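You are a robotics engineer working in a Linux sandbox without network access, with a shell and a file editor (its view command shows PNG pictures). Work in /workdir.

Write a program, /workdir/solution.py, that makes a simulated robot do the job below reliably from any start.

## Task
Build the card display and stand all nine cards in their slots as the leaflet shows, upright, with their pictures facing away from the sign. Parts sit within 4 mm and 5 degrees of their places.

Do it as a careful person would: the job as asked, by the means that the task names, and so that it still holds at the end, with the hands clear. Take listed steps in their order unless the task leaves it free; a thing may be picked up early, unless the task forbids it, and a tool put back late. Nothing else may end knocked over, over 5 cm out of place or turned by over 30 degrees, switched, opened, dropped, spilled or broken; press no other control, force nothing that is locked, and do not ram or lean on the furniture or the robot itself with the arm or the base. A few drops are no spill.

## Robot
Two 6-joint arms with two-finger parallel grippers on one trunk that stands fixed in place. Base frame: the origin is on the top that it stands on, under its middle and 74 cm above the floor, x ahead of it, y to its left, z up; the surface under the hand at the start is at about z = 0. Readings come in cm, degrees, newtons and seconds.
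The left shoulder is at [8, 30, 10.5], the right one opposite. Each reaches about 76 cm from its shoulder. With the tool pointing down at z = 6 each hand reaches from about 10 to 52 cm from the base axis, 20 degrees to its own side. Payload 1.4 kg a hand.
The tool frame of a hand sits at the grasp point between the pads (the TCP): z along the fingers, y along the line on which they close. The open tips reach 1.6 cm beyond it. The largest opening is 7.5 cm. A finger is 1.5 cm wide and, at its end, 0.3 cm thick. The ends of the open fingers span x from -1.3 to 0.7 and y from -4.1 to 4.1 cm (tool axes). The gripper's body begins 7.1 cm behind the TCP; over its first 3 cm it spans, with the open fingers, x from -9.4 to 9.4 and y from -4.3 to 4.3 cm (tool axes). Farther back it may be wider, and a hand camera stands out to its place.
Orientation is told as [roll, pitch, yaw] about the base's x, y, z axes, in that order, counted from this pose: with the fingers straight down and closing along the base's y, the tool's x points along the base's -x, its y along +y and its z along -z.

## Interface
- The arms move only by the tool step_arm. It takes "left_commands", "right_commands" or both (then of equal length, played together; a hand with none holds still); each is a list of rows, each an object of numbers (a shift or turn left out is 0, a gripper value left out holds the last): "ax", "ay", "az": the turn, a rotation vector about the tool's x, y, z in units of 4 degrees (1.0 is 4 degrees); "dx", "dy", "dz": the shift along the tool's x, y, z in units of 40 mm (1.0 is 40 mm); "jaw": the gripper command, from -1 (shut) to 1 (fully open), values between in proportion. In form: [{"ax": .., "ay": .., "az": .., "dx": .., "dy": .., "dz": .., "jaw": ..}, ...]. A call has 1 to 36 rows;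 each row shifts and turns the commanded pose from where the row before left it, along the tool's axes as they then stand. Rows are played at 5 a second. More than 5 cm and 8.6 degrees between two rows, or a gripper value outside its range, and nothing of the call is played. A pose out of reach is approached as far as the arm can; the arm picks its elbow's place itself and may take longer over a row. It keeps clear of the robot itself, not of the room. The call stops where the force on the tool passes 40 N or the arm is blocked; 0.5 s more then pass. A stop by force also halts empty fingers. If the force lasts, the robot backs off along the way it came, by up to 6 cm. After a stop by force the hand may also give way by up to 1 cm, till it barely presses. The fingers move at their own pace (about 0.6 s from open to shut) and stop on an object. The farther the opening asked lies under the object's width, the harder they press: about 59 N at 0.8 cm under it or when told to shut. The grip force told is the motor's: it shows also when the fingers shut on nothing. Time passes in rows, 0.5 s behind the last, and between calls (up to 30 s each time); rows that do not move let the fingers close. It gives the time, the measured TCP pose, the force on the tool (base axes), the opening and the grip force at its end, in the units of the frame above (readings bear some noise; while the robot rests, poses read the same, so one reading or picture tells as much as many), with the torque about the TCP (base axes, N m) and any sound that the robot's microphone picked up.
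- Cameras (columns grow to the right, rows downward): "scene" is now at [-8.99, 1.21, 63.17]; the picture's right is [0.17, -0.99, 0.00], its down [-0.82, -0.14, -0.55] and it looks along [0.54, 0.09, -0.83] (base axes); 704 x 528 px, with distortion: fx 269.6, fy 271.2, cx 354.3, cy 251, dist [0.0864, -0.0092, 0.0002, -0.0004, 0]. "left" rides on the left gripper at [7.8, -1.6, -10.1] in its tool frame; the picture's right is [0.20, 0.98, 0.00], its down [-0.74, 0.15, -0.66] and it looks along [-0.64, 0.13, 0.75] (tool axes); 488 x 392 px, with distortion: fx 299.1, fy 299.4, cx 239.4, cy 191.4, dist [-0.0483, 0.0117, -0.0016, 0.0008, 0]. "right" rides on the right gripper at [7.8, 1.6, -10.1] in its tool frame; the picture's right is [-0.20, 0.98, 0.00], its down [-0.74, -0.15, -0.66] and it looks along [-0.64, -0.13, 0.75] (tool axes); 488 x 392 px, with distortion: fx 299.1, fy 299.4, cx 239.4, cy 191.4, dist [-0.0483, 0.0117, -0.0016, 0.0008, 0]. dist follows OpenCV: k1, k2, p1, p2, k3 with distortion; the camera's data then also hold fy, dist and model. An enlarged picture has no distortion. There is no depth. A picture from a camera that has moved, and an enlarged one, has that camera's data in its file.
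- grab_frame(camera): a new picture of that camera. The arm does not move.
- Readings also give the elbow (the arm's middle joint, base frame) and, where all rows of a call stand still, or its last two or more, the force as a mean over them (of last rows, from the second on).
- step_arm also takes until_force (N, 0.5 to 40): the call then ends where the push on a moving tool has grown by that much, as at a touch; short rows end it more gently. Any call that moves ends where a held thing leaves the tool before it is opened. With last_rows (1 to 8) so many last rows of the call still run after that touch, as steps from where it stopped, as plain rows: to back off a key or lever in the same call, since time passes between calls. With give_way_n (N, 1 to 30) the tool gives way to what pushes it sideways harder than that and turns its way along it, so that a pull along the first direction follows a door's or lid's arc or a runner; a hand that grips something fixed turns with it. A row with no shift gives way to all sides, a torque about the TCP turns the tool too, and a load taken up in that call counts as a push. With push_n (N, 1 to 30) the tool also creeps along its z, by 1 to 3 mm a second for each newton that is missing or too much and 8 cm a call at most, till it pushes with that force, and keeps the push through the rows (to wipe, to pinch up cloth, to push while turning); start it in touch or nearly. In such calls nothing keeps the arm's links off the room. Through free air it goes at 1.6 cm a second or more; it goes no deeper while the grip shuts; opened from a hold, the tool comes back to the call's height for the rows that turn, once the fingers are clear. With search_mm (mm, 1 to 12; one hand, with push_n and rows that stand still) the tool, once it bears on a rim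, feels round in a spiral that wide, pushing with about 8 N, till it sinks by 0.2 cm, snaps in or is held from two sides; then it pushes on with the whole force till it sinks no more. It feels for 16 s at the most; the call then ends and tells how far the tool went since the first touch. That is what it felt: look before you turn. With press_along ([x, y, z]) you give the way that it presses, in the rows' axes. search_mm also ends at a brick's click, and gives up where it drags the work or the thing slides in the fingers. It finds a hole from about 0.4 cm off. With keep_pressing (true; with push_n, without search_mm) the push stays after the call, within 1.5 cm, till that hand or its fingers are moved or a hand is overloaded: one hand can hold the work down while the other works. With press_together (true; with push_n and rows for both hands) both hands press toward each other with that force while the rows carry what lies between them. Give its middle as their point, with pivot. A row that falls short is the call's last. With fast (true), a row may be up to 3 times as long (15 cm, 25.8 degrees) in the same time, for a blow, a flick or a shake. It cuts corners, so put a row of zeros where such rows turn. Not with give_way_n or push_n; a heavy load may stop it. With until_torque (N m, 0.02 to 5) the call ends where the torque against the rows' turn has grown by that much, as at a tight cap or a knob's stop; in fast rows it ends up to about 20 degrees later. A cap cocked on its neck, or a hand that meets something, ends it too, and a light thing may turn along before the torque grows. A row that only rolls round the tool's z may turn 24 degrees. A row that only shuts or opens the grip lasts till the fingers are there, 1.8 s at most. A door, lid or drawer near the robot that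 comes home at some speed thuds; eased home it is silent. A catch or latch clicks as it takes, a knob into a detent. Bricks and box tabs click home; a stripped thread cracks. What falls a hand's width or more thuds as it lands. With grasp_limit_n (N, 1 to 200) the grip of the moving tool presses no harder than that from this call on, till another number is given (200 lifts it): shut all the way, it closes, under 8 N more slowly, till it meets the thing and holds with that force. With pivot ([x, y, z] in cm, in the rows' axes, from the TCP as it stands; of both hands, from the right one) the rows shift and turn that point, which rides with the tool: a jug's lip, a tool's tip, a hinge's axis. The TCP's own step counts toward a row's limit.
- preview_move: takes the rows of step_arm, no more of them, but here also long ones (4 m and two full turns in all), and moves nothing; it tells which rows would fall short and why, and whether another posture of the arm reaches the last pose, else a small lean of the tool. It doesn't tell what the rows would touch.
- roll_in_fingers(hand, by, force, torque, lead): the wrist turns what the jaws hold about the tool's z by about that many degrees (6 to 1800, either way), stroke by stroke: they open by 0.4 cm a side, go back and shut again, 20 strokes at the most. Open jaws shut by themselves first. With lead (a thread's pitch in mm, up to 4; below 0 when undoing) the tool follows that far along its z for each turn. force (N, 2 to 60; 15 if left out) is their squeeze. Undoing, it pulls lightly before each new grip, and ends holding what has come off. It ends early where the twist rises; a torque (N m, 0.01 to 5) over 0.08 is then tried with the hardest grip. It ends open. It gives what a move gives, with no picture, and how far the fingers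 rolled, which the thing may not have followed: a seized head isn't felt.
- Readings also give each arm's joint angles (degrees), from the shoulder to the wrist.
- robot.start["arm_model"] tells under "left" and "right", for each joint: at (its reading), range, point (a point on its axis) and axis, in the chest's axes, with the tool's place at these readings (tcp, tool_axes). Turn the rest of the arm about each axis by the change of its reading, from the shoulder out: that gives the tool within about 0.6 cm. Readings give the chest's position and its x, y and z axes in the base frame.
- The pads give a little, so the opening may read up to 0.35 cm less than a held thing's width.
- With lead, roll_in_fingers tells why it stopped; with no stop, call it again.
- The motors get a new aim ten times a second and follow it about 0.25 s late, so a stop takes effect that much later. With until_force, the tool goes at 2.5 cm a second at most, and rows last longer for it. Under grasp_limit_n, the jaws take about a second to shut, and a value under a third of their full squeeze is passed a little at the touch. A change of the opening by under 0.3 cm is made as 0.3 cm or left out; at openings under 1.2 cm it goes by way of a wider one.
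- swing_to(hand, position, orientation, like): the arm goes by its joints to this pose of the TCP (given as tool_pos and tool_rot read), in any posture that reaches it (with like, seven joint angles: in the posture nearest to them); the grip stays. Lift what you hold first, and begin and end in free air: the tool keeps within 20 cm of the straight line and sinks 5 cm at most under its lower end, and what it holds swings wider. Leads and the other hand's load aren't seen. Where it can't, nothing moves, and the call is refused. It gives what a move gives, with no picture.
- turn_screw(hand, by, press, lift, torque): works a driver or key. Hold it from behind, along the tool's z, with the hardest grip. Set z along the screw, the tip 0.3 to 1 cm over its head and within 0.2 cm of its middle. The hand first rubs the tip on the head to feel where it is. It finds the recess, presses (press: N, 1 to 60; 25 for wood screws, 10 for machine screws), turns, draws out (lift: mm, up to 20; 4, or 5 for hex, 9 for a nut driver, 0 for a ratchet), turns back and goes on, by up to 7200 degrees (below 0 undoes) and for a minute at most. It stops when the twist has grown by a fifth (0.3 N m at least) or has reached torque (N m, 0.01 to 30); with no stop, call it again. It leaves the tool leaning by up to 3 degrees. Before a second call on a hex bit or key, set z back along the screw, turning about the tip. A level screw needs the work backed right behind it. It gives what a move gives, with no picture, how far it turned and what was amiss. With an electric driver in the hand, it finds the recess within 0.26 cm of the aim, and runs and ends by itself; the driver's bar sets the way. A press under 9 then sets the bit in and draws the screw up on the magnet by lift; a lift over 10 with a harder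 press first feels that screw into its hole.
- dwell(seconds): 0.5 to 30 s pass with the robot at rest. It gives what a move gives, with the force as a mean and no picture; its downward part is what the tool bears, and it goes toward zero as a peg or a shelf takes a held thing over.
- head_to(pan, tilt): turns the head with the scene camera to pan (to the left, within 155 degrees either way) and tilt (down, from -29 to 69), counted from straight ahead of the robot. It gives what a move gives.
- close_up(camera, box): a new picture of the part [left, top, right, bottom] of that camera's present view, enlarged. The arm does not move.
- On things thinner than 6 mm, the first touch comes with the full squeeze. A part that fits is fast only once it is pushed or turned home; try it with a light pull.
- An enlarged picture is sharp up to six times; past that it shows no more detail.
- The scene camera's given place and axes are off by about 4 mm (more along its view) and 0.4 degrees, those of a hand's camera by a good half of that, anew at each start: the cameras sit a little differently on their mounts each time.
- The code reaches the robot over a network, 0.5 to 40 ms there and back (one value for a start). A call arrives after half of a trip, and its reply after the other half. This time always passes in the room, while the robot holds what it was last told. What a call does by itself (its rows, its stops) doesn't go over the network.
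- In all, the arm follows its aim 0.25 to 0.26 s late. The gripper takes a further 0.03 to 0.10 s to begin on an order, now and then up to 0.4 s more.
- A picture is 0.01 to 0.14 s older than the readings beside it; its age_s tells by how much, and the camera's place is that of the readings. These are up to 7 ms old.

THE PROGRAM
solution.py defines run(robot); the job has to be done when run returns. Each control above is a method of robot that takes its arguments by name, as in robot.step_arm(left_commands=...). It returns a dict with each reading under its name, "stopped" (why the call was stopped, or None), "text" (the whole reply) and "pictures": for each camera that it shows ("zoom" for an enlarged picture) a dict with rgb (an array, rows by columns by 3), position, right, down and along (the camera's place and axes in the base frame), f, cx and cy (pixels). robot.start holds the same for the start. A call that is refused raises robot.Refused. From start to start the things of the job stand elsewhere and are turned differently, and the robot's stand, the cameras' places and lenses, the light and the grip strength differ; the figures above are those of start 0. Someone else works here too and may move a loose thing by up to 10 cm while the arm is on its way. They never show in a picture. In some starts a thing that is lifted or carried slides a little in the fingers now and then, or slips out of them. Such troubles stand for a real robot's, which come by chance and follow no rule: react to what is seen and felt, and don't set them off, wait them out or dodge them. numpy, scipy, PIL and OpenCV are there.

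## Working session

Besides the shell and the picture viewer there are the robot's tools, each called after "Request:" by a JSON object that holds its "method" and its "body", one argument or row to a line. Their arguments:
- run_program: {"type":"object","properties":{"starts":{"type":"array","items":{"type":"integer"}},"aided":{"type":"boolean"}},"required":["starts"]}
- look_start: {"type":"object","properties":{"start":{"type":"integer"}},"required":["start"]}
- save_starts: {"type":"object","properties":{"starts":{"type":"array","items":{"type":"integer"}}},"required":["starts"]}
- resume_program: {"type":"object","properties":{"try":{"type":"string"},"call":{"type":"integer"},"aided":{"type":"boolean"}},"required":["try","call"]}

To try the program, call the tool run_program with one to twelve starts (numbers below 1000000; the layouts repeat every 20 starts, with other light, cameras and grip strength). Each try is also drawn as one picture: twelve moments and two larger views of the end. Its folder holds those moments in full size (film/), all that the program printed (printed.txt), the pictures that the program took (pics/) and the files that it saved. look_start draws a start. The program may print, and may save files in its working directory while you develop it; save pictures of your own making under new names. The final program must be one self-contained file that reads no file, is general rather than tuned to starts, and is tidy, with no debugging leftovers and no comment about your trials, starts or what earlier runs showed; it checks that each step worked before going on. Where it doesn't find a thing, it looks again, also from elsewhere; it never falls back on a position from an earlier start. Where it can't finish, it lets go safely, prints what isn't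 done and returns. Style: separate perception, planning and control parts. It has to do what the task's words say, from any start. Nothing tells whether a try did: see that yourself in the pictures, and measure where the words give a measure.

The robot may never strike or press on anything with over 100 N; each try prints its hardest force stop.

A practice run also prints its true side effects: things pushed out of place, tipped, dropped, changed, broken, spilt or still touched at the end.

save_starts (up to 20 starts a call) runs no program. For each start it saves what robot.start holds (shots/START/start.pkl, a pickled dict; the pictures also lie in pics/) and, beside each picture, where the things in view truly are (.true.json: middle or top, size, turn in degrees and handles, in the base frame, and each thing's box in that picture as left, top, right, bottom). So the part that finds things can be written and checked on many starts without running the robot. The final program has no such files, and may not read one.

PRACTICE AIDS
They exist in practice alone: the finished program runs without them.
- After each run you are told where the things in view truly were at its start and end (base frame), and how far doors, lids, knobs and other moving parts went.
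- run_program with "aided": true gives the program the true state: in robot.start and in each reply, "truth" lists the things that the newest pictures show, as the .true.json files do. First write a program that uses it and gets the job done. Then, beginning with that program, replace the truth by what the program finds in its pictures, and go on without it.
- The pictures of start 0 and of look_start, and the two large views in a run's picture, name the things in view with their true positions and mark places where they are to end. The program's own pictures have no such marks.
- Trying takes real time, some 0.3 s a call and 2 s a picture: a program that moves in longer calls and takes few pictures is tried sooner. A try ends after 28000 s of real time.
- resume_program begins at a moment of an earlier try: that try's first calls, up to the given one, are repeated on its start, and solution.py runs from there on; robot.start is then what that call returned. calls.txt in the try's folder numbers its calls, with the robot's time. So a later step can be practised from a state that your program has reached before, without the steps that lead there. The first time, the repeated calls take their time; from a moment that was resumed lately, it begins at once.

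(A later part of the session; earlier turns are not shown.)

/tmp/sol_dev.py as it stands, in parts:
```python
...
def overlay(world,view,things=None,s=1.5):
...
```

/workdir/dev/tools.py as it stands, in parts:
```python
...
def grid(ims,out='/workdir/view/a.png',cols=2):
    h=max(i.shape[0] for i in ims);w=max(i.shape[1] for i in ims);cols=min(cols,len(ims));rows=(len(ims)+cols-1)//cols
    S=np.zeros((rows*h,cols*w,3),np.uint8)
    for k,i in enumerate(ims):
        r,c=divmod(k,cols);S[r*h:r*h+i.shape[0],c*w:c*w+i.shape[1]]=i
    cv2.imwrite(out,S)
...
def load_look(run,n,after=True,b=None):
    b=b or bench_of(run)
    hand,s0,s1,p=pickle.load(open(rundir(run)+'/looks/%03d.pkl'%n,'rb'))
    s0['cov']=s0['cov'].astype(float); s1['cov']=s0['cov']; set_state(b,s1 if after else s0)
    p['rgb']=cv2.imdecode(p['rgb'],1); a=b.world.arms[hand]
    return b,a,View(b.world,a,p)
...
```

```bash
cd /workdir; grep -vE "look|doubt|drag|sink" runs/048_start72/log.txt | cut -c1-200 | sed -n '/^base at/,$p' | head -90
```

```text
base at [ 42.33 -15.95 138.5 ] to [ 39.82 -13.83  54.62] 161.46500456855094
  approach right base way 20 moved [-0.02  0.01  0.  ] match 1.0
  wall [-0.11 -0.11 -0.25]
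  closed 1.48 of 1.52
base at [ 39.57 -13.28  55.83] to [ 39.81 -13.92  54.36] 0.18634005278884408
checkpoint set_base149 149
> fill t=51
plan right side -3.03 [('right', array([0. , 5.5, 8.3]), array([ 0.  , -0.59, -0.81]))]
plan right side -3.06 [('left', array([ 0. , -1. ,  5.3]), array([-0.  ,  0.5 , -0.87])), ('right', array([0. , 3.5, 8.3]), array([ 0.  , -0.95, -0.31]))]
> take t=52
    way 2.8 5
  approach right side way 9 moved [-0.08 -0.17  0.04] match 0.7289321585135027
  closed 0.8 of 0.9
  in hand side 0.8950604636360098 [-0.06 -0.01  0.02] [ 0.18 -1.05 -0.17]
checkpoint take158 158
    way 2.8 7
  in hand side 0.8221008780484016 [ 0.1  -0.    0.04] [-0.03 -0.75 -0.04]
  lined up right side 0 True aim [0. 0.] [ 0.04 -0.05  1.82] [ 0.4 -0.1  0.1]
  in hand side 0.6965646601926822 [-0.01  0.    0.02] [ 0.02 -0.05 -0.  ]
   seen [-0.05  0.03 -0.09] [ 0.9 -0.6  0.1] [-0.18  0.01]
  let go [-0.04 -0.02 -0.09] [ 0.9 -0.6  0.2]
checkpoint fill186 186
> fill t=58
plan left side -2.30 [('left', array([ 0. , -1. ,  5.3]), array([-0.  ,  0.5 , -0.87])), ('right', array([0. , 5.5, 8.3]), array([ 0.  , -0.91, -0.41]))]
> take t=58
  approach left side way 14 moved [0.09 0.03 0.05] match 0.709981233263627
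  closed 0.8 of 0.9
  in hand side 0.8985712700462961 [ 0.11 -0.   -0.07] [0.18 0.54 0.12]
checkpoint take195 195
> hand_over t=59
    way 2.8 5
  in hand side 0.9394347675972514 [-0.02 -0.01  0.07] [-0.12 -2.51  0.  ]
  approach right side way 20 moved [0.02 0.07 0.01] match 0.5796752249201139
  closed 0.84 of 0.9
  in hand side 0.6407427613654834 [ 0.13 -0.02  0.04] [ 0.05 -1.11  0.09]
checkpoint hand_over212 212
    way 2.8 6
  in hand side 0.8766620253523191 [-0.01 -0.    0.05] [-0.07  0.36  0.03]
  tracked side 0.52 0.33 -> 0.66 0.51 [-0.02  0.    0.09]
  lined up left side 0 True aim [0. 0.] [-0.    0.02  1.84] [ 0.8  0.  -0.1]
  tracked base 0.66 0.30 -> 0.87 0.72 [-0.18 -0.3  -0.  ]
  in hand side 0.8989388403296471 [ 0.08 -0.    0.04] [-0.01  0.35  0.03]
   seen [ 0.24 -0.22  0.05] [0.1 0.1 1.5] [0.03 0.07]
  let go [ 0.22 -0.27  0.07] [0.1 0.4 1.8]
checkpoint fill243 243
    way 2.8 5
  sits left side 0.69 [ 0.   -0.02  0.09] [ 0.27  0.05 -0.1 ]
  sits right side 1.00 [-0.   -0.03  0.04] [0.48 0.09 0.07]
> fill t=69
plan front shelf -inf []
rake 422 gap 0.49 slack 15.0 behind 0.90 swing 23 [ 0.26 -0.61 -0.75]
  approach right shelf way 20 moved [-0.02 -0.02  0.01] match 1.0
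  tracked shelf 0.27 0.22 -> 0.93 0.58 [-0.01 -0.19  0.  ]
  raked [ 70.9  -32.03  44.21] [ 69.71 -30.28  26.1 ] [ 69.64 -30.11  22.21]
plan front shelf -1.96 [('right', array([-3.5 ,  0.  ,  2.25]), array([ 0.67,  0.  , -0.74]))]
> take t=72
  approach right shelf way 20 moved [-0.04  0.02  0.03] match 0.9014084507042254
  closed 3.56 of 3.6
  in hand shelf 0.0 [-0.  0.  0.] [0. 0. 0.]
  in hand shelf 0.0 [-0.  0.  0.] [0. 0. 0.]
  other hand None
TROUBLE Astray the shelf is not where it should be
  closed 3.56 of 3.6
> fill t=74
plan front shelf -0.38 [('right', array([-3.45,  0.  ,  2.41]), array([ 0.67,  0.  , -0.75]))]
  in hand shelf 0.6839476761178694 [-0.23 -0.07  0.03] [-2.57 -0.13  1.5 ]
  tracked shelf 0.46 0.48 -> 0.82 0.64 [ 0.37  2.54 -0.  ]
  lined up front shelf 0 True aim [0. 0.] [0.03 0.01 2.47] [1.  0.2 0.1]
  in hand shelf 0.8574798036562769 [-0.06 -0.    0.04] [0.04 0.91 0.06]
   seen [0.07 0.09 0.  ] [ 0.  -0.1  0.4] [-0.02  0.02]
  let go [0.09 0.1  0.  ] [-0.  -0.1  0.4]
checkpoint fill299 299
  sits front shelf 0.77 [ 0.04 -0.04  0.  ] [-0.09  0.09  0.09]
> fill t=81
plan middle shelf -inf []
leaflet stroke 214 [6.1 5.9 2.4 4.1 3.1 3.8 2.4 3.4 4.3 2.4 4.2 5.4] [-0.5   0.24 -0.83]
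    way 2.8 5
leaflet [ 50.68 -49.59 128.45] [ 50.59 -51.06 129.06] (np.float64(116.0), np.float64(0.8452328686313383), np.float64(45.84701276123524))
plan middle shelf -inf []
TROUBLE Trouble there is no way to bring the middle shelf
> fill t=85
plan middle shelf -inf []
TROUBLE Trouble there is no way to bring the middle shelf
> fill t=86
plan middle shelf -inf []
TROUBLE Trouble there is no way to bring the middle shelf
> fill t=86
plan middle shelf -inf []
TROUBLE Trouble there is no way to bring the middle shelf
> fill t=86
```

```bash
cd /workdir; grep -nE "look|tracked|TROUBLE|leaflet|checkpoint" runs/048_start72/log.txt | cut -c1-230 | head -75; cat dev/t86.py
```

```text
2:  [6] look right z1.0 
3:  [8] look right z1.0 base 117/0.96 green tray 477/0.96
4:  [10] look right z1.0 
5:  [12] look right z1.0 base 92/0.99
6:  [14] look right z1.0 
7:leaflet [ 52.78 -48.56 122.03] [ 52.72 -48.61 121.81] (np.float64(78.0), np.float64(0.9844783300008529), np.float64(41.68930974006653))
8:  [17] look right z1.0 base 129/0.90 white tray 254/0.82
9:  [19] look right z1.0 base 49/1.00 green tray 560/0.89
10:  [21] look right z1.0 base 216/0.84 white tray 174/0.81 green tray 41/0.95
11:  [24] look right z1.0 base 65/1.00 white tray 624/0.80
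12:  [26] look right z1.0 base 269/0.61 white tray 217/0.89
13:  [28] look right z1.0 base 126/0.21X green tray 416/0.99
14:TROUBLE Trouble things do not stay where they are
16:  [36] look right z1.0 
17:  [38] look right z1.0 base 63/1.00 green tray 354/0.75
18:  [40] look right z1.0 base 99/0.71 green tray 227/0.55X
19:  [42] look right z1.0 base 9/1.00X
20:  [44] look right z1.0 
21:leaflet [ 53.56 -48.58 121.79] [ 53.69 -49.7  121.87] (np.float64(152.0), np.float64(0.7248558380984162), np.float64(41.77808739095927))
22:  [46] look right z1.0 base 230/0.96 white tray 19/0.68 green tray 228/0.61
23:  [49] look right z1.0 base 53/0.89 green tray 450/0.65
24:  [51] look right z1.0 base 262/0.82 white tray 11/0.45X green tray 195/0.52X
25:  [53] look right z1.0 white tray 658/0.85
26:  [55] look right z1.0 base 270/0.77 white tray 42/0.97 green tray 183/0.42X
27:  [57] look right z1.0 base 100/0.39X green tray 404/0.58
28:  [59] look right z1.0 base 163/0.68 white tray 22/0.53X
29:  [61] look right z1.0 base 171/0.94
30:  [64] look right z1.0 
31:leaflet [ 53.28 -49.89 121.85] [ 52.99 -48.92 121.83] (np.float64(128.0), np.float64(0.7739557810709812), np.float64(41.46633997708559))
32:  [68] look left z1.0 base 231/0.89 white tray 181/0.68 green tray 437/0.63
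33:  [71] look left z1.0 base 199/0.91 white tray 118/0.83 green tray 285/0.59
35:  [74] look left z1.0 white tray 666/0.87
36:  [77] look left z1.0 base 219/0.80 white tray 421/0.68 green tray 310/0.34X
37:  [79] look left z1.0 base 59/0.92 white tray 1032/0.89
38:  [82] look left z1.0 base 241/0.81 white tray 33/0.66 green tray 277/0.33X
39:  [84] look left z1.0 base 225/0.94 white tray 242/0.93 green tray 262/0.61
40:checkpoint get_to_know87 87
43:  [89] look right z1.0 base 83/1.00 green tray 303/0.82
91:  [146] look right z1.0 base 203/0.69 white tray 148/0.72 green tray 332/0.26X
92:  [148] look right z1.0 green tray 385/0.56
94:checkpoint set_base149 149
100:  [151] look right z1.0 white tray 445/0.75
104:  [157] look right z1.0 white tray 331/0.81 side 54/0.90
106:checkpoint take158 158
108:  [161] look right z1.0 base 75/1.00 side 52/0.82 shelf 9/0.09X shelf 21/0.76 shelf 43/0.69
111:  [164] look left z2.6 base 212/0.68 side 151/0.81 shelf 33/0.16X shelf 53/1.00 shelf 72/0.31X
113:  [165] look right z1.6 base 100/0.57 side 71/0.71 shelf 8/0.23X shelf 19/1.00 shelf 41/0.53X
122:  [179] look right z1.0 base 153/0.64 side 26/0.70 shelf 10/0.43X shelf 22/0.16X
125:  [180] look left z2.6 base 208/0.61 white tray 6/0.10X side 111/0.90 shelf 32/0.10X shelf 51/0.96 shelf 70/0.31X
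129:checkpoint fill186 186
133:  [188] look left z1.0 white tray 243/0.77
137:  [194] look left z1.0 white tray 174/0.92 side 77/0.90
139:checkpoint take195 195
142:  [200] look left z1.0 base 52/0.98 white tray 33/0.97 side 54/0.94 shelf 10/0.15X shelf 16/0.92 shelf 23/0.94
144:  [202] look right z1.0 white tray 248/0.75 side 72/0.58
148:  [209] look right z1.0 white tray 121/0.83 side 89/0.64
150:checkpoint hand_over212 212
152:  [215] look right z1.0 side 60/0.88 shelf 50/0.79 shelf 97/0.25X shelf 119/0.14X sign 47/0.02X
155:  [218] look left z2.1 base 155/0.27X side 110/0.76
157:  tracked side 0.52 0.33 -> 0.66 0.51 [-0.02  0.    0.09]
158:  [219] look left z3.0 base 171/0.33X side 51/0.66
160:  [220] look right z1.5 base 18/0.94 side 88/0.80 shelf 34/0.64 shelf 36/0.31X shelf 32/0.21X sign 40/0.02X
162:  [222] look left z2.1 base 125/0.46X side 136/0.82
170:  tracked base 0.66 0.30 -> 0.87 0.72 [-0.18 -0.3  -0.  ]
171:  [237] look right z1.0 base 60/0.87 side 50/0.90 shelf 49/0.37X shelf 55/0.44X shelf 60/0.27X sign 45/0.24X
176:checkpoint fill243 243
178:  [245] look left z1.6 base 200/0.41X shelf 67/0.69 shelf 74/0.25X shelf 79/0.02X sign 27/0.04X
181:  [247] look right z1.2 base 197/0.77 shelf 23/1.00 side 76/1.00 side 87/0.69
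188:  [249] look right z1.0 shelf 125/0.11X shelf 99/0.93 shelf 38/1.00 sign 87/0.02X
191:  tracked shelf 0.27 0.22 -> 0.93 0.58 [-0.01 -0.19  0.  ]
192:  [256] look right z1.0 base 11/0.18X shelf 159/0.19X shelf 147/1.00 shelf 155/0.93 sign 84/0.03X
196:  [258] look right z1.0 shelf 123/0.08X shelf 185/0.91 shelf 142/0.90 sign 46/0.02X
200:  [269] look right z1.0 shelf 35/0.06X shelf 144/0.52X sign 46/0.02X
202:  [270] look right z1.0 shelf 39/0.05X shelf 144/0.52X sign 45/0.02X
205:TROUBLE Astray the shelf is not where it should be
from tools import *
ims=[]
for a in sys.argv[1:]:
    run,n=a.split(':'); b,arm,v=load_look('047_start'+run,int(n),True); im=overlay(b.world,v,None,1.0); cv2.putText(im,a,(5,15),0,.5,(255,255,0),1); ims.append(im)
grid(ims,cols=3)
```

```bash
cd /workdir; cat dev/tools.py; cat src/20_kit.py
```

```text
import sys,json,glob,pickle,os,time
_src=''.join(open(f).read() for f in sorted(glob.glob('/workdir/src/[0-9]*.py'))+['/workdir/dev/x_common.py'])
open('/tmp/sol_dev.py','w').write(_src); sys.path.insert(0,'/tmp')
from sol_dev import *
import sol_dev
def load(f):
    c=json.load(open(f.replace('.png','.json')))
    c={k:(np.array(v) if isinstance(v,list) else v) for k,v in c.items()}
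    c['rgb']=cv2.imread(f)[:,:,::-1].copy(); return c
def grid(ims,out='/workdir/view/a.png',cols=2):
    h=max(i.shape[0] for i in ims);w=max(i.shape[1] for i in ims);cols=min(cols,len(ims));rows=(len(ims)+cols-1)//cols
    S=np.zeros((rows*h,cols*w,3),np.uint8)
    for k,i in enumerate(ims):
        r,c=divmod(k,cols);S[r*h:r*h+i.shape[0],c*w:c*w+i.shape[1]]=i
    cv2.imwrite(out,S)
def rundir(r): return sorted(glob.glob(f'/workdir/runs/{r}')+glob.glob(f'/workdir/runs/{r}_*'))[-1]
class Dummy:
    Refused=Exception
    def __init__(s,start): s.start=start
def bench_of(run): return Bench(Dummy(pickle.load(open(rundir(run)+'/start.pkl','rb'))))
def load_look(run,n,after=True,b=None):
    b=b or bench_of(run)
    hand,s0,s1,p=pickle.load(open(rundir(run)+'/looks/%03d.pkl'%n,'rb'))
    s0['cov']=s0['cov'].astype(float); s1['cov']=s0['cov']; set_state(b,s1 if after else s0)
    p['rgb']=cv2.imdecode(p['rgb'],1); a=b.world.arms[hand]
    return b,a,View(b.world,a,p)
def looks_of(run): return sorted(int(os.path.basename(f)[:-4]) for f in glob.glob(rundir(run)+'/looks/*.pkl'))
def raw(v,s=1): return cv2.resize(np.clip(v.rgb[:,:,::-1],0,255).astype(np.uint8),None,fx=s,fy=s,interpolation=cv2.INTER_CUBIC)
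def rectify(v,frame,xr,yr,s=30,step=1):
    xs=np.arange(xr[0]*s,xr[1]*s)/s;ys=np.arange(yr[1]*s,yr[0]*s,-1)/s
    P=np.stack(np.broadcast_arrays(xs[None],ys[:,None],0),-1).reshape(-1,3)
    px=v.project(transform(inverse(v.camera.pose())@frame,P)).reshape(len(ys),len(xs),2)
    im=np.clip(v.colours(px)[:,:,::-1],0,255).astype(np.uint8).copy();im[~v.inside(px,0)]=0
    for x in np.arange(np.ceil(xr[0]/step)*step,xr[1],step):
        u=int(round((x-xr[0])*s));cv2.putText(im,'%g'%x,(u-5,10),0,.33,(255,255,0),1)
        for y in np.arange(np.ceil(yr[0]/step)*step,yr[1],step):
            w=int(round((yr[1]-y)*s));cv2.circle(im,(u,w),1,(255,0,0),-1);cv2.putText(im,'%g'%y,(0,w+4),0,.33,(255,255,0),1)
    return im
def load_cp(run,name):
    b=bench_of(run); b.job=Job(b); set_state(b,pickle.load(open(rundir(run)+'/cp_%s.pkl'%name,'rb'))[1]); return b
def binding(w,arm,q,opening,ignore=()):
    c,r=arm.balls(q[None],opening); c=c[0]; out=[]
    for t in w.things():
        if t in ignore or t.parent is arm.tool: continue
        d=box_distances(c,*w.boxes([t]))-r; out.append((round(d.min(),2),t.name,int(d.argmin())))
    R=Room(w,arm); d=np.linalg.norm(c[6:,None]-R.rounds[:,:3],axis=-1)-r[6:,None]-R.rounds[:,3]; out.append((round(d.min(),2),'round',np.unravel_index(d.argmin(),d.shape)))
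    return sorted(out,key=lambda o:o[0])[:4]
def plays(run):
    out=[]; f=open(rundir(run)+'/plays.pkl','rb')
    while True:
        try: out.append(pickle.load(f))
        except EOFError: return out

# ======================================================================================
# The kit
# ======================================================================================
# Every part's frame is at the middle of its underside, x across the display, y towards its
# back, z up. Pictures and lettering face -y.

COLOURS = {"wood": (215, 175, 120), "cream": (205, 198, 180), "sign": (165, 45, 45), "mat": (70, 110, 70),
           "tray": (200, 195, 185), "paper": (205, 198, 185), "ink": (125, 60, 55),
           "red": (150, 30, 35), "blue": (50, 75, 140), "yellow": (190, 155, 45),
           "green": (35, 100, 55), "pink": (205, 130, 140), "purple": (80, 45, 110), "orange": (200, 100, 30),
           "teal": (30, 110, 110), "black": (30, 28, 28)}
PAINTS = list(COLOURS)


def frame_points(half):
    """Points along the edges of a box."""
    grid = np.array(list(itertools.product(*(np.linspace(-h, h, 2 + int(h / 0.9)) for h in half))))
    return grid[np.isclose(np.abs(grid), half).sum(1) >= 2]


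class Shape:
    """Boxes that hide and obstruct, edges to fit to pictures, coloured spots to search for, and grips."""

    def __init__(self, paint, symmetry=1, weight=0.0, middle=(0, 0, 0)):
        self.paint, self.weight, self.middle = paint, weight, np.array(middle, float)
        self.grips, self.widths, self.rescues, self.long_axis = np.zeros((0, 4, 4)), np.zeros(0), np.zeros(0, bool), X
        self.turns = pose(turn=np.outer(np.arange(symmetry) * 2 * np.pi / symmetry, Z))
        self.boxes, self.halves, self.edges, self.tubes, self.spots = [], [], [], [], []

    def block(self, low, high, frame=np.eye(4)):
        self.boxes.append(frame @ pose(np.add(low, high) / 2))
        self.halves.append(np.subtract(high, low) / 2)

    def holds(self, points, closing, thickness, rescue=False):
        """Tool poses that pinch the part at these points, leaning every way; rescue grips only pick it up after a fall."""
        leans = np.arange(0, 360, 6)[:, None] * DEG
        first = Z if abs(closing[2]) < 0.5 else Y
        z = np.sin(leans) * np.cross(closing, first) - np.cos(leans) * first
        flips = (1, -1) if len(self.turns) <= 2 else (1,)
        grips = np.concatenate([from_axes(np.cross(flip * closing, z), flip * closing, z, point)
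                                for point in np.array(points, float) for flip in flips])
        self.grips = np.concatenate([self.grips, grips])
        self.widths = np.r_[self.widths, np.full(len(grips), thickness)]
        self.rescues = np.r_[self.rescues, np.full(len(grips), rescue)]

    def lies(self, turns, flips):
        """The ways in which the part may lie on a level top, and the half turns that leave its outline as it is."""
        corners = np.concatenate([transform(box, frame_points(half)) for box, half in zip(self.boxes, self.halves)])
        rests = pose(turn=np.array(turns) * DEG) @ pose(-self.middle)
        self.rests = shifted(rests, -np.outer(transform(rests, corners)[..., 2].min(1), Z))
        self.twins = pose(self.middle, np.pi * np.array([0 * X, *flips])) @ pose(-self.middle)

    def edge(self, a, b, face, other_face, paint=None, hole=False, weight=1.0):
        self.edges.append(np.r_[a, b, face, other_face, PAINTS.index(paint or self.paint), hole, weight])

    def prism(self, outline, depth, paint=None):
        """The edges of an outline, anticlockwise about depth, that is drawn out along depth."""
        outline, depth = np.array(outline, float), np.array(depth, float)
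        along = unit(np.roll(outline, -1, 0) - outline)
        axis = unit(depth)
        faces = np.cross(along, axis)
        for k, (a, b) in enumerate(zip(outline, np.roll(outline, -1, 0))):
            for offset, cap in ((0, -axis), (depth, axis)):
                self.edge(a + offset, b + offset, cap, faces[k], paint)
            if np.cross(along[k - 1], along[k]) @ axis > 0.05:
                self.edge(a, a + depth, faces[k - 1], faces[k], paint)

    def cuboid(self, low, high, paint=None):
        (x0, y0, z0), (x1, y1, z1) = low, high
        self.block(low, high)
        self.prism([(x0, y0, z0), (x1, y0, z0), (x1, y1, z0), (x0, y1, z0)], (0, 0, z1 - z0), paint)

    def dish(self, low, high, rim):
        (x0, y0), (x1, y1) = low, high
        self.block((x0, y0, 0), (x1, y1, TRAY_FLOOR))
        for a, b in (((x0, y0), (x0 + 0.4, y1)), ((x1 - 0.4, y0), (x1, y1)),
                     ((x0, y0), (x1, y0 + 0.4)), ((x0, y1 - 0.4), (x1, y1))):
            self.block((*a, 0), (*b, rim))

    def hole(self, x, y, z, length, width):
        corners = np.array([(-1, -1), (1, -1), (1, 1), (-1, 1)]) * (length / 2, width / 2) + (x, y)
        for a, b in zip(corners, np.roll(corners, -1, 0)):
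            self.edge((*a, z), (*b, z), Z, np.cross(Z, unit(np.r_[b - a, 0])), hole=True)

    def drawing(self, outline, face, paint):
        """An outline on a face, with this paint on its left as it is seen."""
        for a, b in zip(outline, np.roll(outline, -1, 0)):
            self.edge(0.96 * a + 0.04 * b, 0.04 * a + 0.96 * b, face, np.cross(unit(b - a), face), paint, hole=2)

    def cylinder(self, x, y, bottom, top, radius, rim=True):
        self.block((x - radius * 0.85, y - radius * 0.85, bottom), (x + radius * 0.85, y + radius * 0.85, top))
        self.tubes.append((x, y, bottom, top, radius, radius))
        if rim:
            self.ring(x, y, top, radius, Z)

    def ring(self, x, y, z, radius, face, hole=False, corners=12):
        angles = np.linspace(0, 2 * np.pi, corners + 1)
        spokes = np.c_[np.cos(angles), np.sin(angles), 0 * angles] * radius / np.cos(np.pi / corners)
        for a, b in zip(spokes, spokes[1:]):
            self.edge(a + (x, y, z), b + (x, y, z), face, unit(a + b) * (-1 if hole else 1), hole=hole, weight=0.7)

    def patch(self, a, b, count, paint=None, weight=1.0):
        """Spots that have this paint or, with a weight below zero, any other."""
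        self.spots += [np.r_[p, PAINTS.index(paint or self.paint), weight] for p in line(a, b, count)]

    def surround(self, x, y, z, weight):
        corners = [(-x, -y, z), (x, -y, z), (x, y, z), (-x, y, z), (-x, -y, z)]
        for a, b in zip(corners, corners[1:]):
            self.patch(a, b, 6, weight=-weight)

    def done(self):
        self.boxes, self.halves = np.array(self.boxes), np.array(self.halves)
        self.skin = np.concatenate([transform(box, frame_points(half)) for box, half in zip(self.boxes, self.halves)])
        self.skin = self.skin[np.unique(np.floor(self.skin / 1.3), axis=0, return_index=True)[1]]
        self.edges = np.array(self.edges).reshape(-1, 15)
        self.spots = np.array(self.spots).reshape(-1, 5)
        return self


BASE_TOP, SLOT_FLOOR, SLOT_X, SLOT_Y = 2.0, 0.6, 12.0, -1.72
SOCKET_X, SOCKET_Y, SOCKET_TOP, SOCKET_FLOOR = 8.5, 7.6, 5.0, 2.2
STEP_RUN, STEP_TOPS, TAB_HEIGHT, TAB_TIP = 4.5, (3.4, 6.4, 9.4), 1.4, 0.6
SHELF_HEIGHT, CARD_PITCH, CARD_DEPTH = 1.6, 7.3, 1.2
POST_LENGTH, POST_TIP, SIGN_DEPTH = 20.0, 1.0, 2.5
CARD_WIDTH, CARD_THICKNESS, CARD_HEIGHT = 6.4, 0.24, 8.5
TRAY_FLOOR = 0.5


def base_shape():
    shape = Shape("wood")
    shape.cuboid((-14, -10, 0), (14, 10, BASE_TOP))
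    for side in (-1, 1):
        shape.hole(side * SLOT_X, SLOT_Y, BASE_TOP, 0.96, 13.56)
        shape.cylinder(side * SOCKET_X, SOCKET_Y, BASE_TOP, SOCKET_TOP, 1.2)
        shape.ring(side * SOCKET_X, SOCKET_Y, SOCKET_TOP, 0.78, Z, hole=True)
    for y in (-9, -3, 3, 9):
        shape.patch((-13, y, BASE_TOP), (13, y, BASE_TOP), 8)
    shape.surround(16.5, 12.5, BASE_TOP, 0.8)
    return shape.done()


def side_shape():
    shape = Shape("wood", 1, 0.55, (0, 1.4, 3.9))
    outline = [(6.55, 0), (6.75, 0.2), (6.75, STEP_TOPS[2])]
    for step in (2, 1, 0):
        y, z = (step - 1) * STEP_RUN, STEP_TOPS[step]
        shape.block((-0.45, y - STEP_RUN / 2, 0), (0.45, y + STEP_RUN / 2, z))
        shape.block((-0.45, y - 0.7, z), (0.45, y + 0.7, z + TAB_HEIGHT))
        shape.block((-0.25, y - 0.45, z + TAB_HEIGHT), (0.25, y + 0.45, z + TAB_HEIGHT + TAB_TIP))
        outline += [(y + 0.7, z), (y + 0.7, z + TAB_HEIGHT), (y - 0.7, z + TAB_HEIGHT), (y - 0.7, z),
                    (y - STEP_RUN / 2, z), (y - STEP_RUN / 2, STEP_TOPS[step - 1] if step else 0.2)]
        shape.patch((0, y - 1.5, z), (0, y + 1.5, z), 3)
    shape.prism([(-0.45, y, z) for y, z in outline + [(-6.55, 0)]], (0.9, 0, 0))
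    lengths = np.array([edge[3:6] - edge[:3] for edge in shape.edges])
    under_tip = np.array([np.isclose(edge[2], np.add(STEP_TOPS, TAB_HEIGHT)).any() for edge in shape.edges])
    for edge, faint in zip(shape.edges, under_tip & (lengths[:, 2] == 0)):
        edge[14] = 0.0 if faint else 1.0
    shape.holds([(0, y, z) for y, z in ((-5.5, 2.6), (-3.5, 2.6), (-1, 5.3), (1, 5.3), (3.5, 5), (5.5, 5), (3.5, 8.3),
                                        (5.5, 8.3), (0, 1.2), (5.5, 1.2))], X, 0.9)
    shape.holds([(x, 4.5, z) for x in (-1.3, 1.3) for z in (8.7, 9.1)], Y, 4.5, rescue=True)
    shape.holds([(x, y, 1.7) for x in (-1.3, 1.3) for y in (-6.3, -6.0)], Z, 3.4, rescue=True)
    shape.lies([90 * Y, -90 * Y], [])
    return shape.done()


def shelf_shape():
    shape = Shape("cream", 2, 0.9, (0, 0, 0.8))
    shape.cuboid((-13.5, -1.8, 0), (13.5, 1.8, SHELF_HEIGHT))
    for x in (-SLOT_X, SLOT_X):
        shape.hole(x, 0, SHELF_HEIGHT, 1.05, 1.55)
    for x in (-CARD_PITCH, 0, CARD_PITCH):
        shape.hole(x, 0, SHELF_HEIGHT, 6.6, 0.55)
    for y in (-1.2, 1.2):
        shape.patch((-13, y, SHELF_HEIGHT), (13, y, SHELF_HEIGHT), 12)
    shape.holds(list(itertools.product((-12.5, -10, -7, -3.5, 0), [0], (0.8, 1.5, 1.95, 2.25))), Y, 3.6)
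    shape.holds(list(itertools.product((-12.5, -10, -7, -3.5, 0), [0], (0.1, -0.35, -0.65))), Y, 3.6, rescue=True)
    shape.holds(list(itertools.product((-12.5, -10, -7, -3.5, 0), (-1.2, 1.2), [0.8])), Z, SHELF_HEIGHT, rescue=True)
    shape.lies([0 * X, 90 * X], [X])
    return shape.done()


def post_shape():
    shape = Shape("wood", 24, 0.14, (0, 0, 10))
    shape.cylinder(0, 0, 0, POST_LENGTH - POST_TIP, 0.6, rim=False)
    shape.block((-0.4, -0.4, POST_LENGTH - POST_TIP), (0.4, 0.4, POST_LENGTH))
    shape.tubes.append((0, 0, POST_LENGTH - POST_TIP, POST_LENGTH, 0.6, 0.3))
    shape.ring(0, 0, POST_LENGTH, 0.3, Z)
    shape.ring(0, 0, 0.03, 0.56, -Z)
    shape.patch((0, 0, 4), (0, 0, 19), 8)
    shape.holds([(0, 0, z) for z in (3, 6, 9, 12, 15, 17.5)], Y, 1.2)
    shape.holds([(x, 0, z) for x in (-1.2, -0.9, 0.9, 1.2) for z in (3, 7, 13, 17)], Y, 1.2, rescue=True)
    shape.lies([90 * X], [X])
    shape.long_axis = Z
    return shape.done()


def sign_shape():
    shape = Shape("sign", 1, 1.2, (0, 0, 2.25))
    shape.cuboid((-10.5, -1.1, 0), (10.5, 1.1, 4.5))
    for x in (-SOCKET_X, SOCKET_X):
        shape.ring(x, 0, 0, 0.72, -Z, hole=True, corners=6)
    for y in (-0.6, 0.6):
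        shape.patch((-10, y, 4.5), (10, y, 4.5), 12)
    shape.holds(list(itertools.product((-9, -6, -3, 0, 3, 6, 9), [0], (2.2, 3.7))), Y, 2.2)
    shape.holds(list(itertools.product((-9, -6, -3, 0, 3, 6, 9), [0], [0.8])), Y, 2.2, rescue=True)
    shape.holds(list(itertools.product((-9, -6, -3, 0, 3, 6, 9), (-1.2, 1.2), [2.25])), Z, 4.5, rescue=True)
    shape.lies([0 * X, 90 * X], [X])
    return shape.done()


def card_shape(paint):
    shape = Shape(paint, 1, 0.09, (0, 0, CARD_HEIGHT / 2))
    x, y = CARD_WIDTH / 2, CARD_THICKNESS / 2
    shape.cuboid((-x, -y, 0), (x, y, CARD_HEIGHT))
    shape.drawing(np.array([(-2.32, -y, 2.6), (-2.32, -y, 7.6), (2.32, -y, 7.6), (2.32, -y, 2.6)]), -Y, paint)
    shape.patch((-2.8, 0, 8.1), (2.8, 0, 8.1), 5)
    for side in (-2.8, 2.8):
        shape.patch((side, 0, 5), (side, 0, 7), 2)
    shape.holds(list(itertools.product((-2.4, -1.2, 0, 1.2, 2.4), [0], (7.3, 8.3)))
                + list(itertools.product((-2.4, 2.4), [0], (1, 3.5, 5.7))), Y, CARD_THICKNESS)
    shape.lies([90 * X], [X, Y, Z])
    return shape.done()


# Where the white tray's holders are.
CARD_HOLDERS = [(0, y) for y in (-5.4, 0, 5.4, 10.8)] + [(-8.82, y) for y in (-8.1, -2.7, 2.7, 8.1, 13.5)]
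PACKED_CARDS = ["pink", "red", "teal", "yellow", "green", "purple", "blue", "orange", "black"]
SIDE_HOLDERS = [(6.6, -3.5), (10.6, -3.5)]
POST_HOLDERS = [(6.14, 14.3), (10.36, 9.71)]
CARD_HOLDER_FLOOR, HOLDER_TOP, POST_HOLDER_TOP = 0.7, 1.85, 3.25

# Where the parts lie on the green tray.
SHELF_PLACES, SIGN_PLACE = (-6.6, 0, 6.6), -12.6

# The leaflet: the rows from the front, each from the left as seen from the front.
LEAFLET = [["red", "blue", "yellow"], ["green", "pink", "purple"], ["orange", "teal", "black"]]


def white_tray_shape():
    shape = Shape("tray")
    shape.dish((-13.4, -12.8), (13.6, 18.1), 1.5)
    for x, y in CARD_HOLDERS:
        shape.cuboid((x - 3.7, y - 0.78, TRAY_FLOOR), (x + 3.7, y + 0.78, HOLDER_TOP), "wood")
    for x, y in SIDE_HOLDERS:
        shape.block((x - 1.1, y - 5.0, TRAY_FLOOR), (x + 1.1, y + 5.0, HOLDER_TOP))
    for x, y in POST_HOLDERS:
        shape.block((x - 1.1, y - 1.1, TRAY_FLOOR), (x + 1.1, y + 1.1, POST_HOLDER_TOP))
    return shape.done()


def green_tray_shape():
    shape = Shape("mat")
    shape.dish((-15.4, -16.1), (15.4, 10.6), 1.2)
    for y in (-15, -9.9, -3.3, 3.3, 9.4):
        shape.patch((-14, y, TRAY_FLOOR), (14, y, TRAY_FLOOR), 8)
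    return shape.done()


def leaflet_shape():
    """The leaflet is only in the way; it is known by the red signs and wooden bases drawn on it."""
    shape = Shape("paper")
    lean = pose(turn=-30 * DEG * X)
    shape.block((-21, 0, 0), (21, 0.1, 29.7), lean)
    shape.block((-21, 1, 0), (21, 20, 0.2))
    shape.block((-6, 10, 0), (6, 17, 14))
    shape.prism(transform(lean, np.array([(-21, 0, 0), (-21, 0, 29.7), (21, 0, 29.7), (21, 0, 0)])), 0.1 * lean[:3, 1])
    for paint, x, z, half in (("ink", -14.4, 9.1, 2.2), ("ink", 5.7, 10.15, 2.2), ("ink", 15.2, 8.7, 3.0),
                              ("wood", -15.3, 18.4, 3.0), ("wood", 5, 3.7, 2.5), ("wood", 15.2, 3.5, 3.5)):
        for rise, weight in ((0, 1.0), (3.0 if z > 5 else -2.6, -0.8)):
            shape.patch(*transform(lean, np.array([(x - half, 0, z + rise), (x + half, 0, z + rise)])), 4, paint, weight)
    for paint, outline in (("ink", [(-17.1, 8.75), (-11.8, 8.35), (-11.7, 9.55), (-17.0, 9.95)]),
                           ("ink", [(2.85, 9.75), (8.5, 9.3), (8.6, 10.65), (2.9, 11.1)]),
                           ("wood", [(10.65, 3.2), (19.7, 3.2), (19.7, 9.45), (10.65, 9.45)])):
        shape.drawing(transform(lean, np.array([(x, 0, z) for x, z in outline])), -lean[:3, 1], paint)
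    return shape.done()


# How far a part may be off, in degrees about and cm along its axes, and still find its way in.
LEEWAY = {"side": (2.0, 2.0, 1.6, 0.2, 0.2, 0.35), "shelf": (3.0, 1.4, 1.2, 0.25, 0.25, 0.35),
          "post": (1.8, 1.8, 90, 0.2, 0.2, 0.35), "sign": (2.5, 1.6, 1.6, 0.25, 0.25, 0.35),
          "card": (3.0, 3.0, 2.5, 0.1, 0.14, 0.35)}


class Place:
    """Where a part belongs on the base, how deep it goes in, and at which points it meets which other places' parts."""

    def __init__(self, name, kind, position, depth, ends, supports=(None, None)):
        self.name, self.kind, self.local, self.depth = name, kind, pose(position), depth
        self.tolerances = np.multiply(LEEWAY[kind.split()[-1]], [DEG, DEG, DEG, 1, 1, 1])
        self.ends, self.supports = np.array([np.negative(ends), ends], float), supports
        self.part = None
        self.grab = {"shelf": 0.9, "sign": 0.9}.get(kind, 0.4)      # a part that has sunk this far has found its way


def leaflet_steps():
    """The places of the leaflet's steps, in its order."""
    sides = [Place(f"{name} side", "side", (sign * SLOT_X, SLOT_Y, SLOT_FLOOR), BASE_TOP - SLOT_FLOOR, 6.5 * Y)
             for name, sign in (("left", -1), ("right", 1))]
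    shelves = [Place(f"{name} shelf", "shelf", (0, SLOT_Y + (row - 1) * STEP_RUN, SLOT_FLOOR + STEP_TOPS[row]),
                     TAB_HEIGHT + TAB_TIP, SLOT_X * X, sides) for row, name in enumerate(("front", "middle", "back"))]
    posts = [Place(f"{name} post", "post", (sign * SOCKET_X, SOCKET_Y, SOCKET_FLOOR), SOCKET_TOP - SOCKET_FLOOR, 0 * X)
             for name, sign in (("left", -1), ("right", 1))]
    header = [Place("sign", "sign", (0, SOCKET_Y, SOCKET_FLOOR + POST_LENGTH - SIGN_DEPTH), SIGN_DEPTH, SOCKET_X * X, posts)]
    rows = [[Place(f"{paint} card", f"{paint} card", shelf.local[:3, 3] + ((column - 1) * CARD_PITCH, 0, SHELF_HEIGHT - CARD_DEPTH),
                   CARD_DEPTH, CARD_WIDTH / 2 * X, (shelf, shelf)) for column, paint in enumerate(paints)]
            for shelf, paints in zip(shelves, LEAFLET)]
    return [sides] + [[shelf] for shelf in shelves] + [posts, header] + rows
```

```bash
cd /workdir/dev; cat > t86.py <<'E'
from tools import *
ims=[]
for a in sys.argv[2:]:
    run,n=a.split(':'); b,arm,v=load_look(sys.argv[1]+'_start'+run,int(n),True); im=overlay(b.world,v,None,1.0); cv2.putText(im,a,(5,15),0,.5,(255,255,0),1); ims.append(im)
grid(ims,cols=3)
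E
python3 t86.py 048 72:19 72:38 72:40 72:49 72:68 72:249
```

```text
(no output)
```

View /workdir/view/a.png

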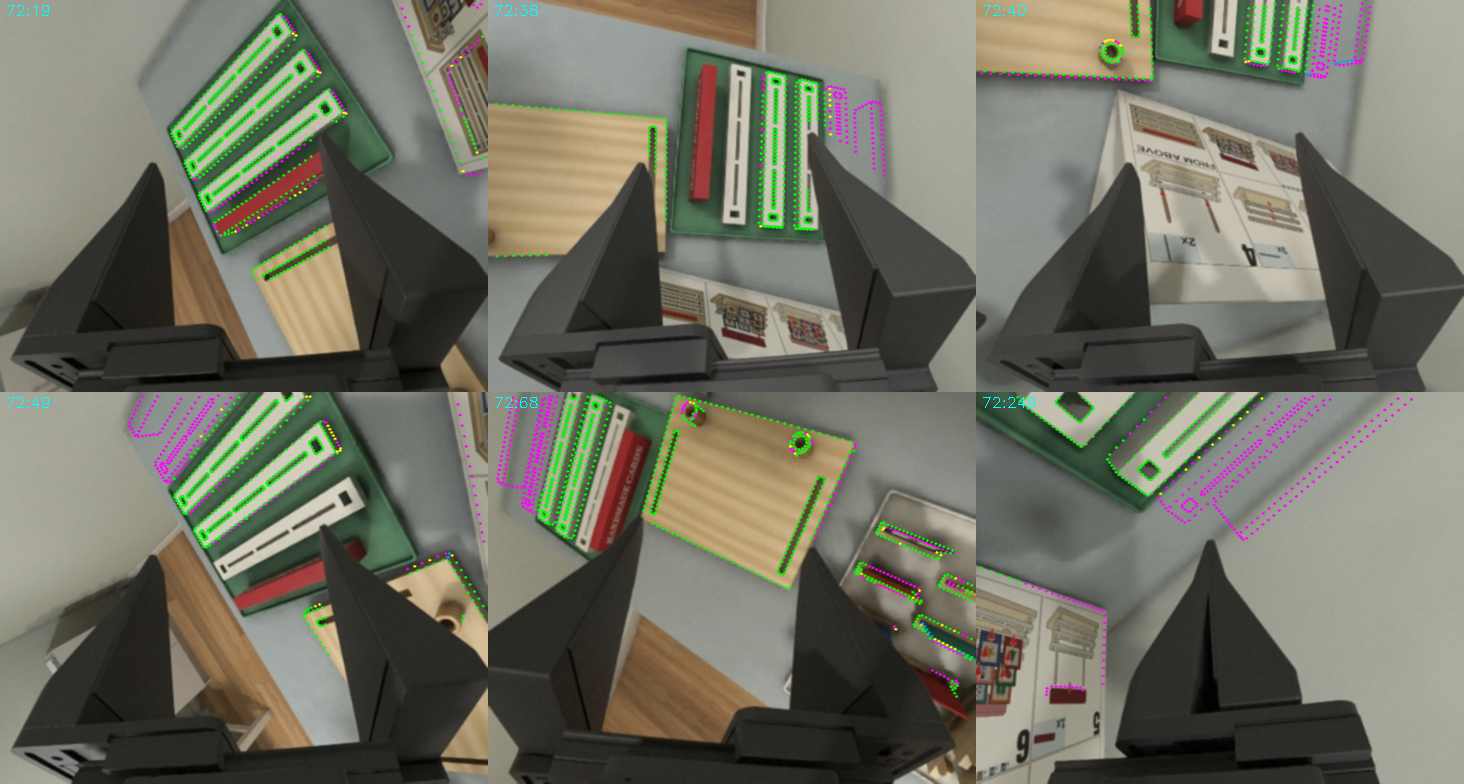

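```bash
cd /workdir; sed -n '/^class Fit/,$p' src/40_perception.py
```

```text
class Fit:
    """How well each thing's edges were found in a view."""

    def __init__(self, samples, surprise):
        offsets, strength = samples.candidates(2.0)
        found = np.minimum((strength * (np.abs(offsets) < 1.0)).max(1, initial=0) / 0.5, 1)
        sure = samples.weight * (samples.weight > 0.4)
        self.total, self.overall = sure.sum(), (sure * found).sum() / max(sure.sum(), 1e-6)
        self.merit = self.total * (self.overall - 0.45)
        self.good = self.total >= 12 and self.overall > 0.55 and surprise < 6
        ways = unit(samples.per_twist[:, 3:])
        shares = np.linalg.solve(ways.T * sure @ ways + 3 * np.eye(3), ways.T * (sure * found) @ ways + 2.1 * np.eye(3))
        self.weakest = np.linalg.eigvals(shares).real.min()      # the share that was found of the edges across any one way
        self.matches = {}
        for number, thing in enumerate(samples.things):
            weights = sure * ((samples.owner == number) | (thing.parent not in samples.things))
            if weights.sum() >= 12:
                self.matches[thing] = self.good * (weights @ found) / weights.sum()


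def fit_view(world, view, things, seed=0):
    """Correct the world by the edges of these things in a view; leave it alone if they aren't found."""
    random, before = np.random.default_rng(seed), world.snapshot()
    samples = Samples(world, view, things, 5.0)
    if len(samples.rows) < 12:
        return Fit(samples, 0.0)
    values, vectors = np.linalg.eigh(world.covariance)
    root = vectors * np.sqrt(np.maximum(values, 0))
    _, sizes, modes = np.linalg.svd(samples.rates(world) @ root / np.sqrt(len(samples.rows)), full_matrices=False)
    modes = root @ modes[:max(1, np.sum(sizes > 0.01))].T
    state, reach = np.zeros(modes.shape[1]), min(3.5 * np.linalg.norm(sizes), 45.0)
    while reach > 2.5:
        state += search_modes(samples, samples.rates(world) @ modes, state, reach + 2, random)
        world.restore(before, modes @ state)
        samples, reach = Samples(world, view, things, 5.0), reach / 3 if reach > 14 else 0
        if len(samples.rows) < 12:
            world.restore(before)
            return Fit(samples, 0.0)
    for tolerances in ((2.5, 1.6), (1.2, 0.8)):
        step, information = refine_modes(samples, samples.rates(world) @ modes, state, tolerances)
        state += step
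        world.restore(before, modes @ state)
        samples.place(world)
    fit = Fit(samples, np.sqrt(max(state @ state - len(state), 0)))
    if fit.good:
        world.covariance -= modes @ (np.eye(len(state)) - np.linalg.inv(np.eye(len(state)) + information)) @ modes.T
    else:
        world.restore(before)
    return fit



SEARCH_X, SEARCH_Y = np.arange(-10.0, 105.0), np.arange(-80.0, 60.0)


def colour_search(world, view, root, things, count):
    """Where on the table the colours in a view suggest these things, kept as they are about their root."""
    to_camera, to_root = inverse(view.camera.pose()), inverse(root.pose())
    spots = np.vstack([np.c_[transform(to_root @ thing.pose(), thing.shape.spots[:, :3]), thing.shape.spots[:, 3:]]
                       for thing in things])
    spots[:, 2] = np.round(spots[:, 2])
    cells = np.stack(np.meshgrid(SEARCH_X, SEARCH_Y, indexing="ij"), -1).reshape(-1, 2)
    others = [thing for thing in world.things() if thing not in things]
    covered = {paint: view.covered_by(world, [thing for thing in others
                                              if likeness(np.array(COLOURS[thing.shape.paint]), int(paint)) > 0.03])
               for paint in np.unique(spots[:, 3])}
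    maps = {}
    for height, paint in np.unique(spots[:, 2:4], axis=0):
        pixels = view.project(transform(to_camera, np.c_[cells, np.full(len(cells), height)]))
        shown = view.shows(pixels, covered[paint])
        match = np.zeros(len(cells), np.float32)
        match[shown] = likeness(view.colours(pixels[None, shown])[0], int(paint)) - 0.3
        match = cv2.dilate(match.reshape(len(SEARCH_X), -1), np.ones((2, 2))) if height > 5 else match
        maps[height, paint] = np.pad(match.reshape(len(SEARCH_X), -1), 40)
    yaws = np.arange(0, 360, 5) * DEG
    scores = np.zeros((len(yaws), len(SEARCH_X), len(SEARCH_Y)), np.float32)
    for score, yaw in zip(scores, yaws):
        steps = np.rint(transform(pose(turn=yaw * Z), spots[:, :3])[:, :2]).astype(int) + 40
        for (i, j), (height, paint, weight) in zip(steps, spots[:, 2:]):
            score += weight * maps[height, paint][i:i + len(SEARCH_X), j:j + len(SEARCH_Y)]
    scores = ndimage.gaussian_filter(scores, 0.6, mode="wrap") / (0.7 * np.maximum(spots[:, 4], 0).sum())
    peaks = np.argwhere((scores == ndimage.maximum_filter(scores, (7, 5, 5), mode="wrap")) & (scores > 0.12))
    peaks = peaks[np.argsort(-scores[tuple(peaks.T)])[:count]]
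    return [(pose((SEARCH_X[i], SEARCH_Y[j], root.pose()[2, 3]), yaws[k] * Z), scores[k, i, j]) for k, i, j in peaks]


CELL, DIRECTIONS = 0.3, 12        # of the maps in which outlines are sought
NEARBY, LONGEST = 60, 50          # in cells: how far a thing is sought from a point, and how far it reaches from its middle


def edge_maps(world, view, thing, centre, height):
    """A view laid out flat at this height round a point: for each direction, how strong the edges across it are."""
    offsets = np.arange(-NEARBY - LONGEST, NEARBY + LONGEST + 1) * CELL
    points = np.stack(np.broadcast_arrays(centre[0] + offsets[:, None], centre[1] + offsets, height), -1)
    pixels = view.project(transform(inverse(view.camera.pose()), points))
    flat = np.sqrt(view.colours(pixels) + 10)
    slopes = np.stack(np.gradient(flat, axis=(0, 1)), -1)
    angles = np.arange(DIRECTIONS) * np.pi / DIRECTIONS
    across = np.linalg.norm(slopes @ np.array([np.cos(angles), np.sin(angles)]), axis=2)
    strength = np.tanh(np.maximum(across - 1.5 * np.roll(across, DIRECTIONS // 2, -1), 0) / 1.2)
    strength = ndimage.maximum_filter(strength, (2, 2, 1))
    strength = ndimage.gaussian_filter(strength, (0.7, 0.7, 0)) - ndimage.uniform_filter(strength, (9, 9, 1))
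    others = [other for other in world.things() if other is not thing and other.shape.weight]
    shown = ndimage.binary_erosion(view.shows(pixels, view.covered_by(world, others)), iterations=2)
    return np.moveaxis(strength * shown[..., None], -1, 0).astype(np.float32)


def outline_search(world, view, thing, rests, centre, count):
    """Where near a point the edges in a view suggest a loose part, lying in one of these ways but turned any way."""
    maps, found, size = {}, [], 2 * NEARBY + 1
    yaws = np.arange(0, 360, 3) * DEG
    for rest in rests:
        edges = outline_edges(thing.shape, transform(inverse(rest), 99 * Z[None] + 0.1)[0])
        faces = edges[:, 6:12].reshape(-1, 2, 3) @ rest[2, :3]
        on_top = (faces.max(1) > 0.5) | (edges[:, 13] < 0)
        spots = []
        for a, b in zip(transform(rest, edges[on_top, :3]), transform(rest, edges[on_top, 3:6])):
            if abs(b[2] - a[2]) < 0.4:
                steps = line(a, b, 2 * int(np.linalg.norm(b - a) / 1.5) + 3)[1::2]
                spots += [(*step[:2], np.round(2 * step[2]) / 2, np.arctan2(*(b - a)[1::-1]) + np.pi / 2) for step in steps]
        spots = np.array(spots)
        for height in set(spots[:, 2]) - set(maps):
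            maps[height] = edge_maps(world, view, thing, centre, height)
        scores = np.zeros((len(yaws), size, size), np.float32)
        for score, yaw in zip(scores, yaws):
            cells = np.rint(transform(pose(turn=yaw * Z), spots[:, :3])[:, :2] / CELL).astype(int) + LONGEST
            directions = np.rint((spots[:, 3] + yaw) / np.pi * DIRECTIONS).astype(int) % DIRECTIONS
            for (i, j), height, direction in zip(cells, spots[:, 2], directions):
                score += maps[height][direction, i:i + size, j:j + size]
        for k, i, j in np.argwhere((scores == ndimage.maximum_filter(scores, 7, mode="wrap")) & (scores > 0.6 * scores.max())):
            place = np.r_[centre[:2] + (np.array([i, j]) - NEARBY) * CELL, 0]
            found.append((scores[k, i, j] / len(spots), pose(place, yaws[k] * Z) @ rest))
    return sorted(found, key=lambda each: -each[0])[:count]


def best_fit(world, view, thing, guesses, deviations, least=0.6, as_seen=False):
    """Try a thing at each of these local poses, and keep the one that fits the view best, if any does.

    The deviations go by the world's axes for a thing on the table, by the tool's for a held one, else by its own.
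    Guesses that come from the view itself are as far off as the camera is.
    """
    before, things = world.snapshot(), world.family(thing)
    best, best_state, best_merit = None, before, 0.0
    for guess in guesses:
        thing.local = guess
        level = inverse(guess) @ pose(transform(guess, thing.shape.middle[None])[0])
        world.loosen(thing, deviations, level if not thing.parent else np.eye(4) if thing.parent.shape else inverse(guess))
        if as_seen:
            middle, camera = guess @ level, view.camera.pose()
            sight = unit((middle - camera)[:3, 3])
            across = unit(np.cross(sight, camera[:3, 0]))
            ray = from_axes(across, np.cross(sight, across), sight, middle[:3, 3])
            world.loosen(thing, spread(0, 30, 30, 0), level)
            world.narrow(world.errors(thing, view.camera, ray, deviations)[2:5])
        fit = fit_view(world, view, things)
        if fit.good and fit.total > 30 and fit.overall > least and fit.merit > best_merit:
            best, best_state, best_merit = fit, world.snapshot(), fit.merit
        world.restore(before)
    world.restore(best_state)
    return best


def track(world, view, root, things, deviations):
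    """Fit things where they are thought to be; if that leaves edges unexplained, also as if they had been moved a little."""
    before = world.snapshot()
    fit = fit_view(world, view, things)
    if fit.total < (30 if root.parent else 60) or (fit.good and fit.weakest > 0.45):
        return fit
    after = world.snapshot()
    world.restore(before)
    moved = best_fit(world, view, root, [root.local], deviations, 0.65 if root.parent else 0.7)
    if moved and not (fit.good and (moved.merit < fit.merit + 4 or moved.weakest < fit.weakest + 0.15)):
        say('  tracked',root.name,'%.2f %.2f -> %.2f %.2f'%(fit.overall,fit.weakest,moved.overall,moved.weakest),(inverse(before[0][world.frames.index(root)])@root.local)[:3,3])  # dbg
        return moved
    world.restore(after)
    return fit


def twin_merits(world, view, part):
    """How well a view shows a part each way round."""
    before, merits = world.snapshot(), []
    for twin in part.shape.twins:
        world.relabel(part, twin)
        merits.append(fit_view(world, view, [part]).merit)
        world.restore(before)
    return np.array(merits)


def floor_under(world, part, where):
    """The height of the table, tray or base that most of a part at this pose lies over."""
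    poses, halves = world.boxes([thing for thing in world.things() if thing is not part])
    tops = poses[:, 2, 3] + np.sum(np.abs(poses[:, 2, :3]) * halves, 1)
    points = transform(where, part.shape.skin)
    over = hidden_by_boxes(99999 * Z, points * (1, 1, 0), poses[tops < 2.7], halves[tops < 2.7])
    return np.percentile((over * tops[tops < 2.7]).max(1, initial=0), 60)


def locate_part(world, view, part, near):
    """Look round a point for a part that has been moved aside or has fallen. Gives its fit, if it is found."""
    last, shape, guesses = part.pose(), part.shape, []
    for _, guess in outline_search(world, view, part, shifted(shape.rests, 0.5 * Z), near, 14):
        to_eye = (view.camera.pose() - guess)[:3, 3]
        if abs(guess[2, 0]) > 0.5 or guess[:3, 0] @ last[:3, 0] > 0:      # a sign rolls; it does not turn end for end
            guesses.append(shifted(guess, (floor_under(world, part, guess) - 0.5) * to_eye / to_eye[2]))
    guesses = [home for home, _ in part.homes] + [guess @ twin for guess in guesses[:6] for twin in shape.twins]
    fit = refit(world, view, part, guesses, spread(2.0, 2.5, 0.6, 0.3))
    if fit:
        part.depth = max([depth for home, depth in part.homes if np.abs(part.pose() - home).max() < 0.7], default=0.0)
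    return fit


def locate(world, view, thing, count=10):
    """Look for a thing that may be anywhere on the table. Gives its fit, if it is found."""
    guesses = colour_search(world, view, thing, world.family(thing), count)
    return refit(world, view, thing, [guess for guess, score in guesses if score > 0.5 * guesses[0][1]],
                 spread(0.7 if thing.name == "leaflet" else 0.03, 3.5, 1.2, 0.03))


def refit(world, view, thing, guesses, deviations):
    """Put a thing at the best of these poses in the world, if a view shows enough of it there."""
    before, parent, known = world.snapshot(), thing.parent, thing.known
    thing.known = True
    world.attach(thing, None, thing.pose(), np.zeros(6))
    fit = best_fit(world, view, thing, guesses, deviations, 0.72 if thing.shape.weight else 0.6, as_seen=True)
    if fit and fit.total > 45 and fit.merit > (22 if thing.shape.weight else 12 if thing.name == "leaflet" else 45):
        return fit
    thing.parent, thing.known = parent, known
    world.restore(before)
    return None
```

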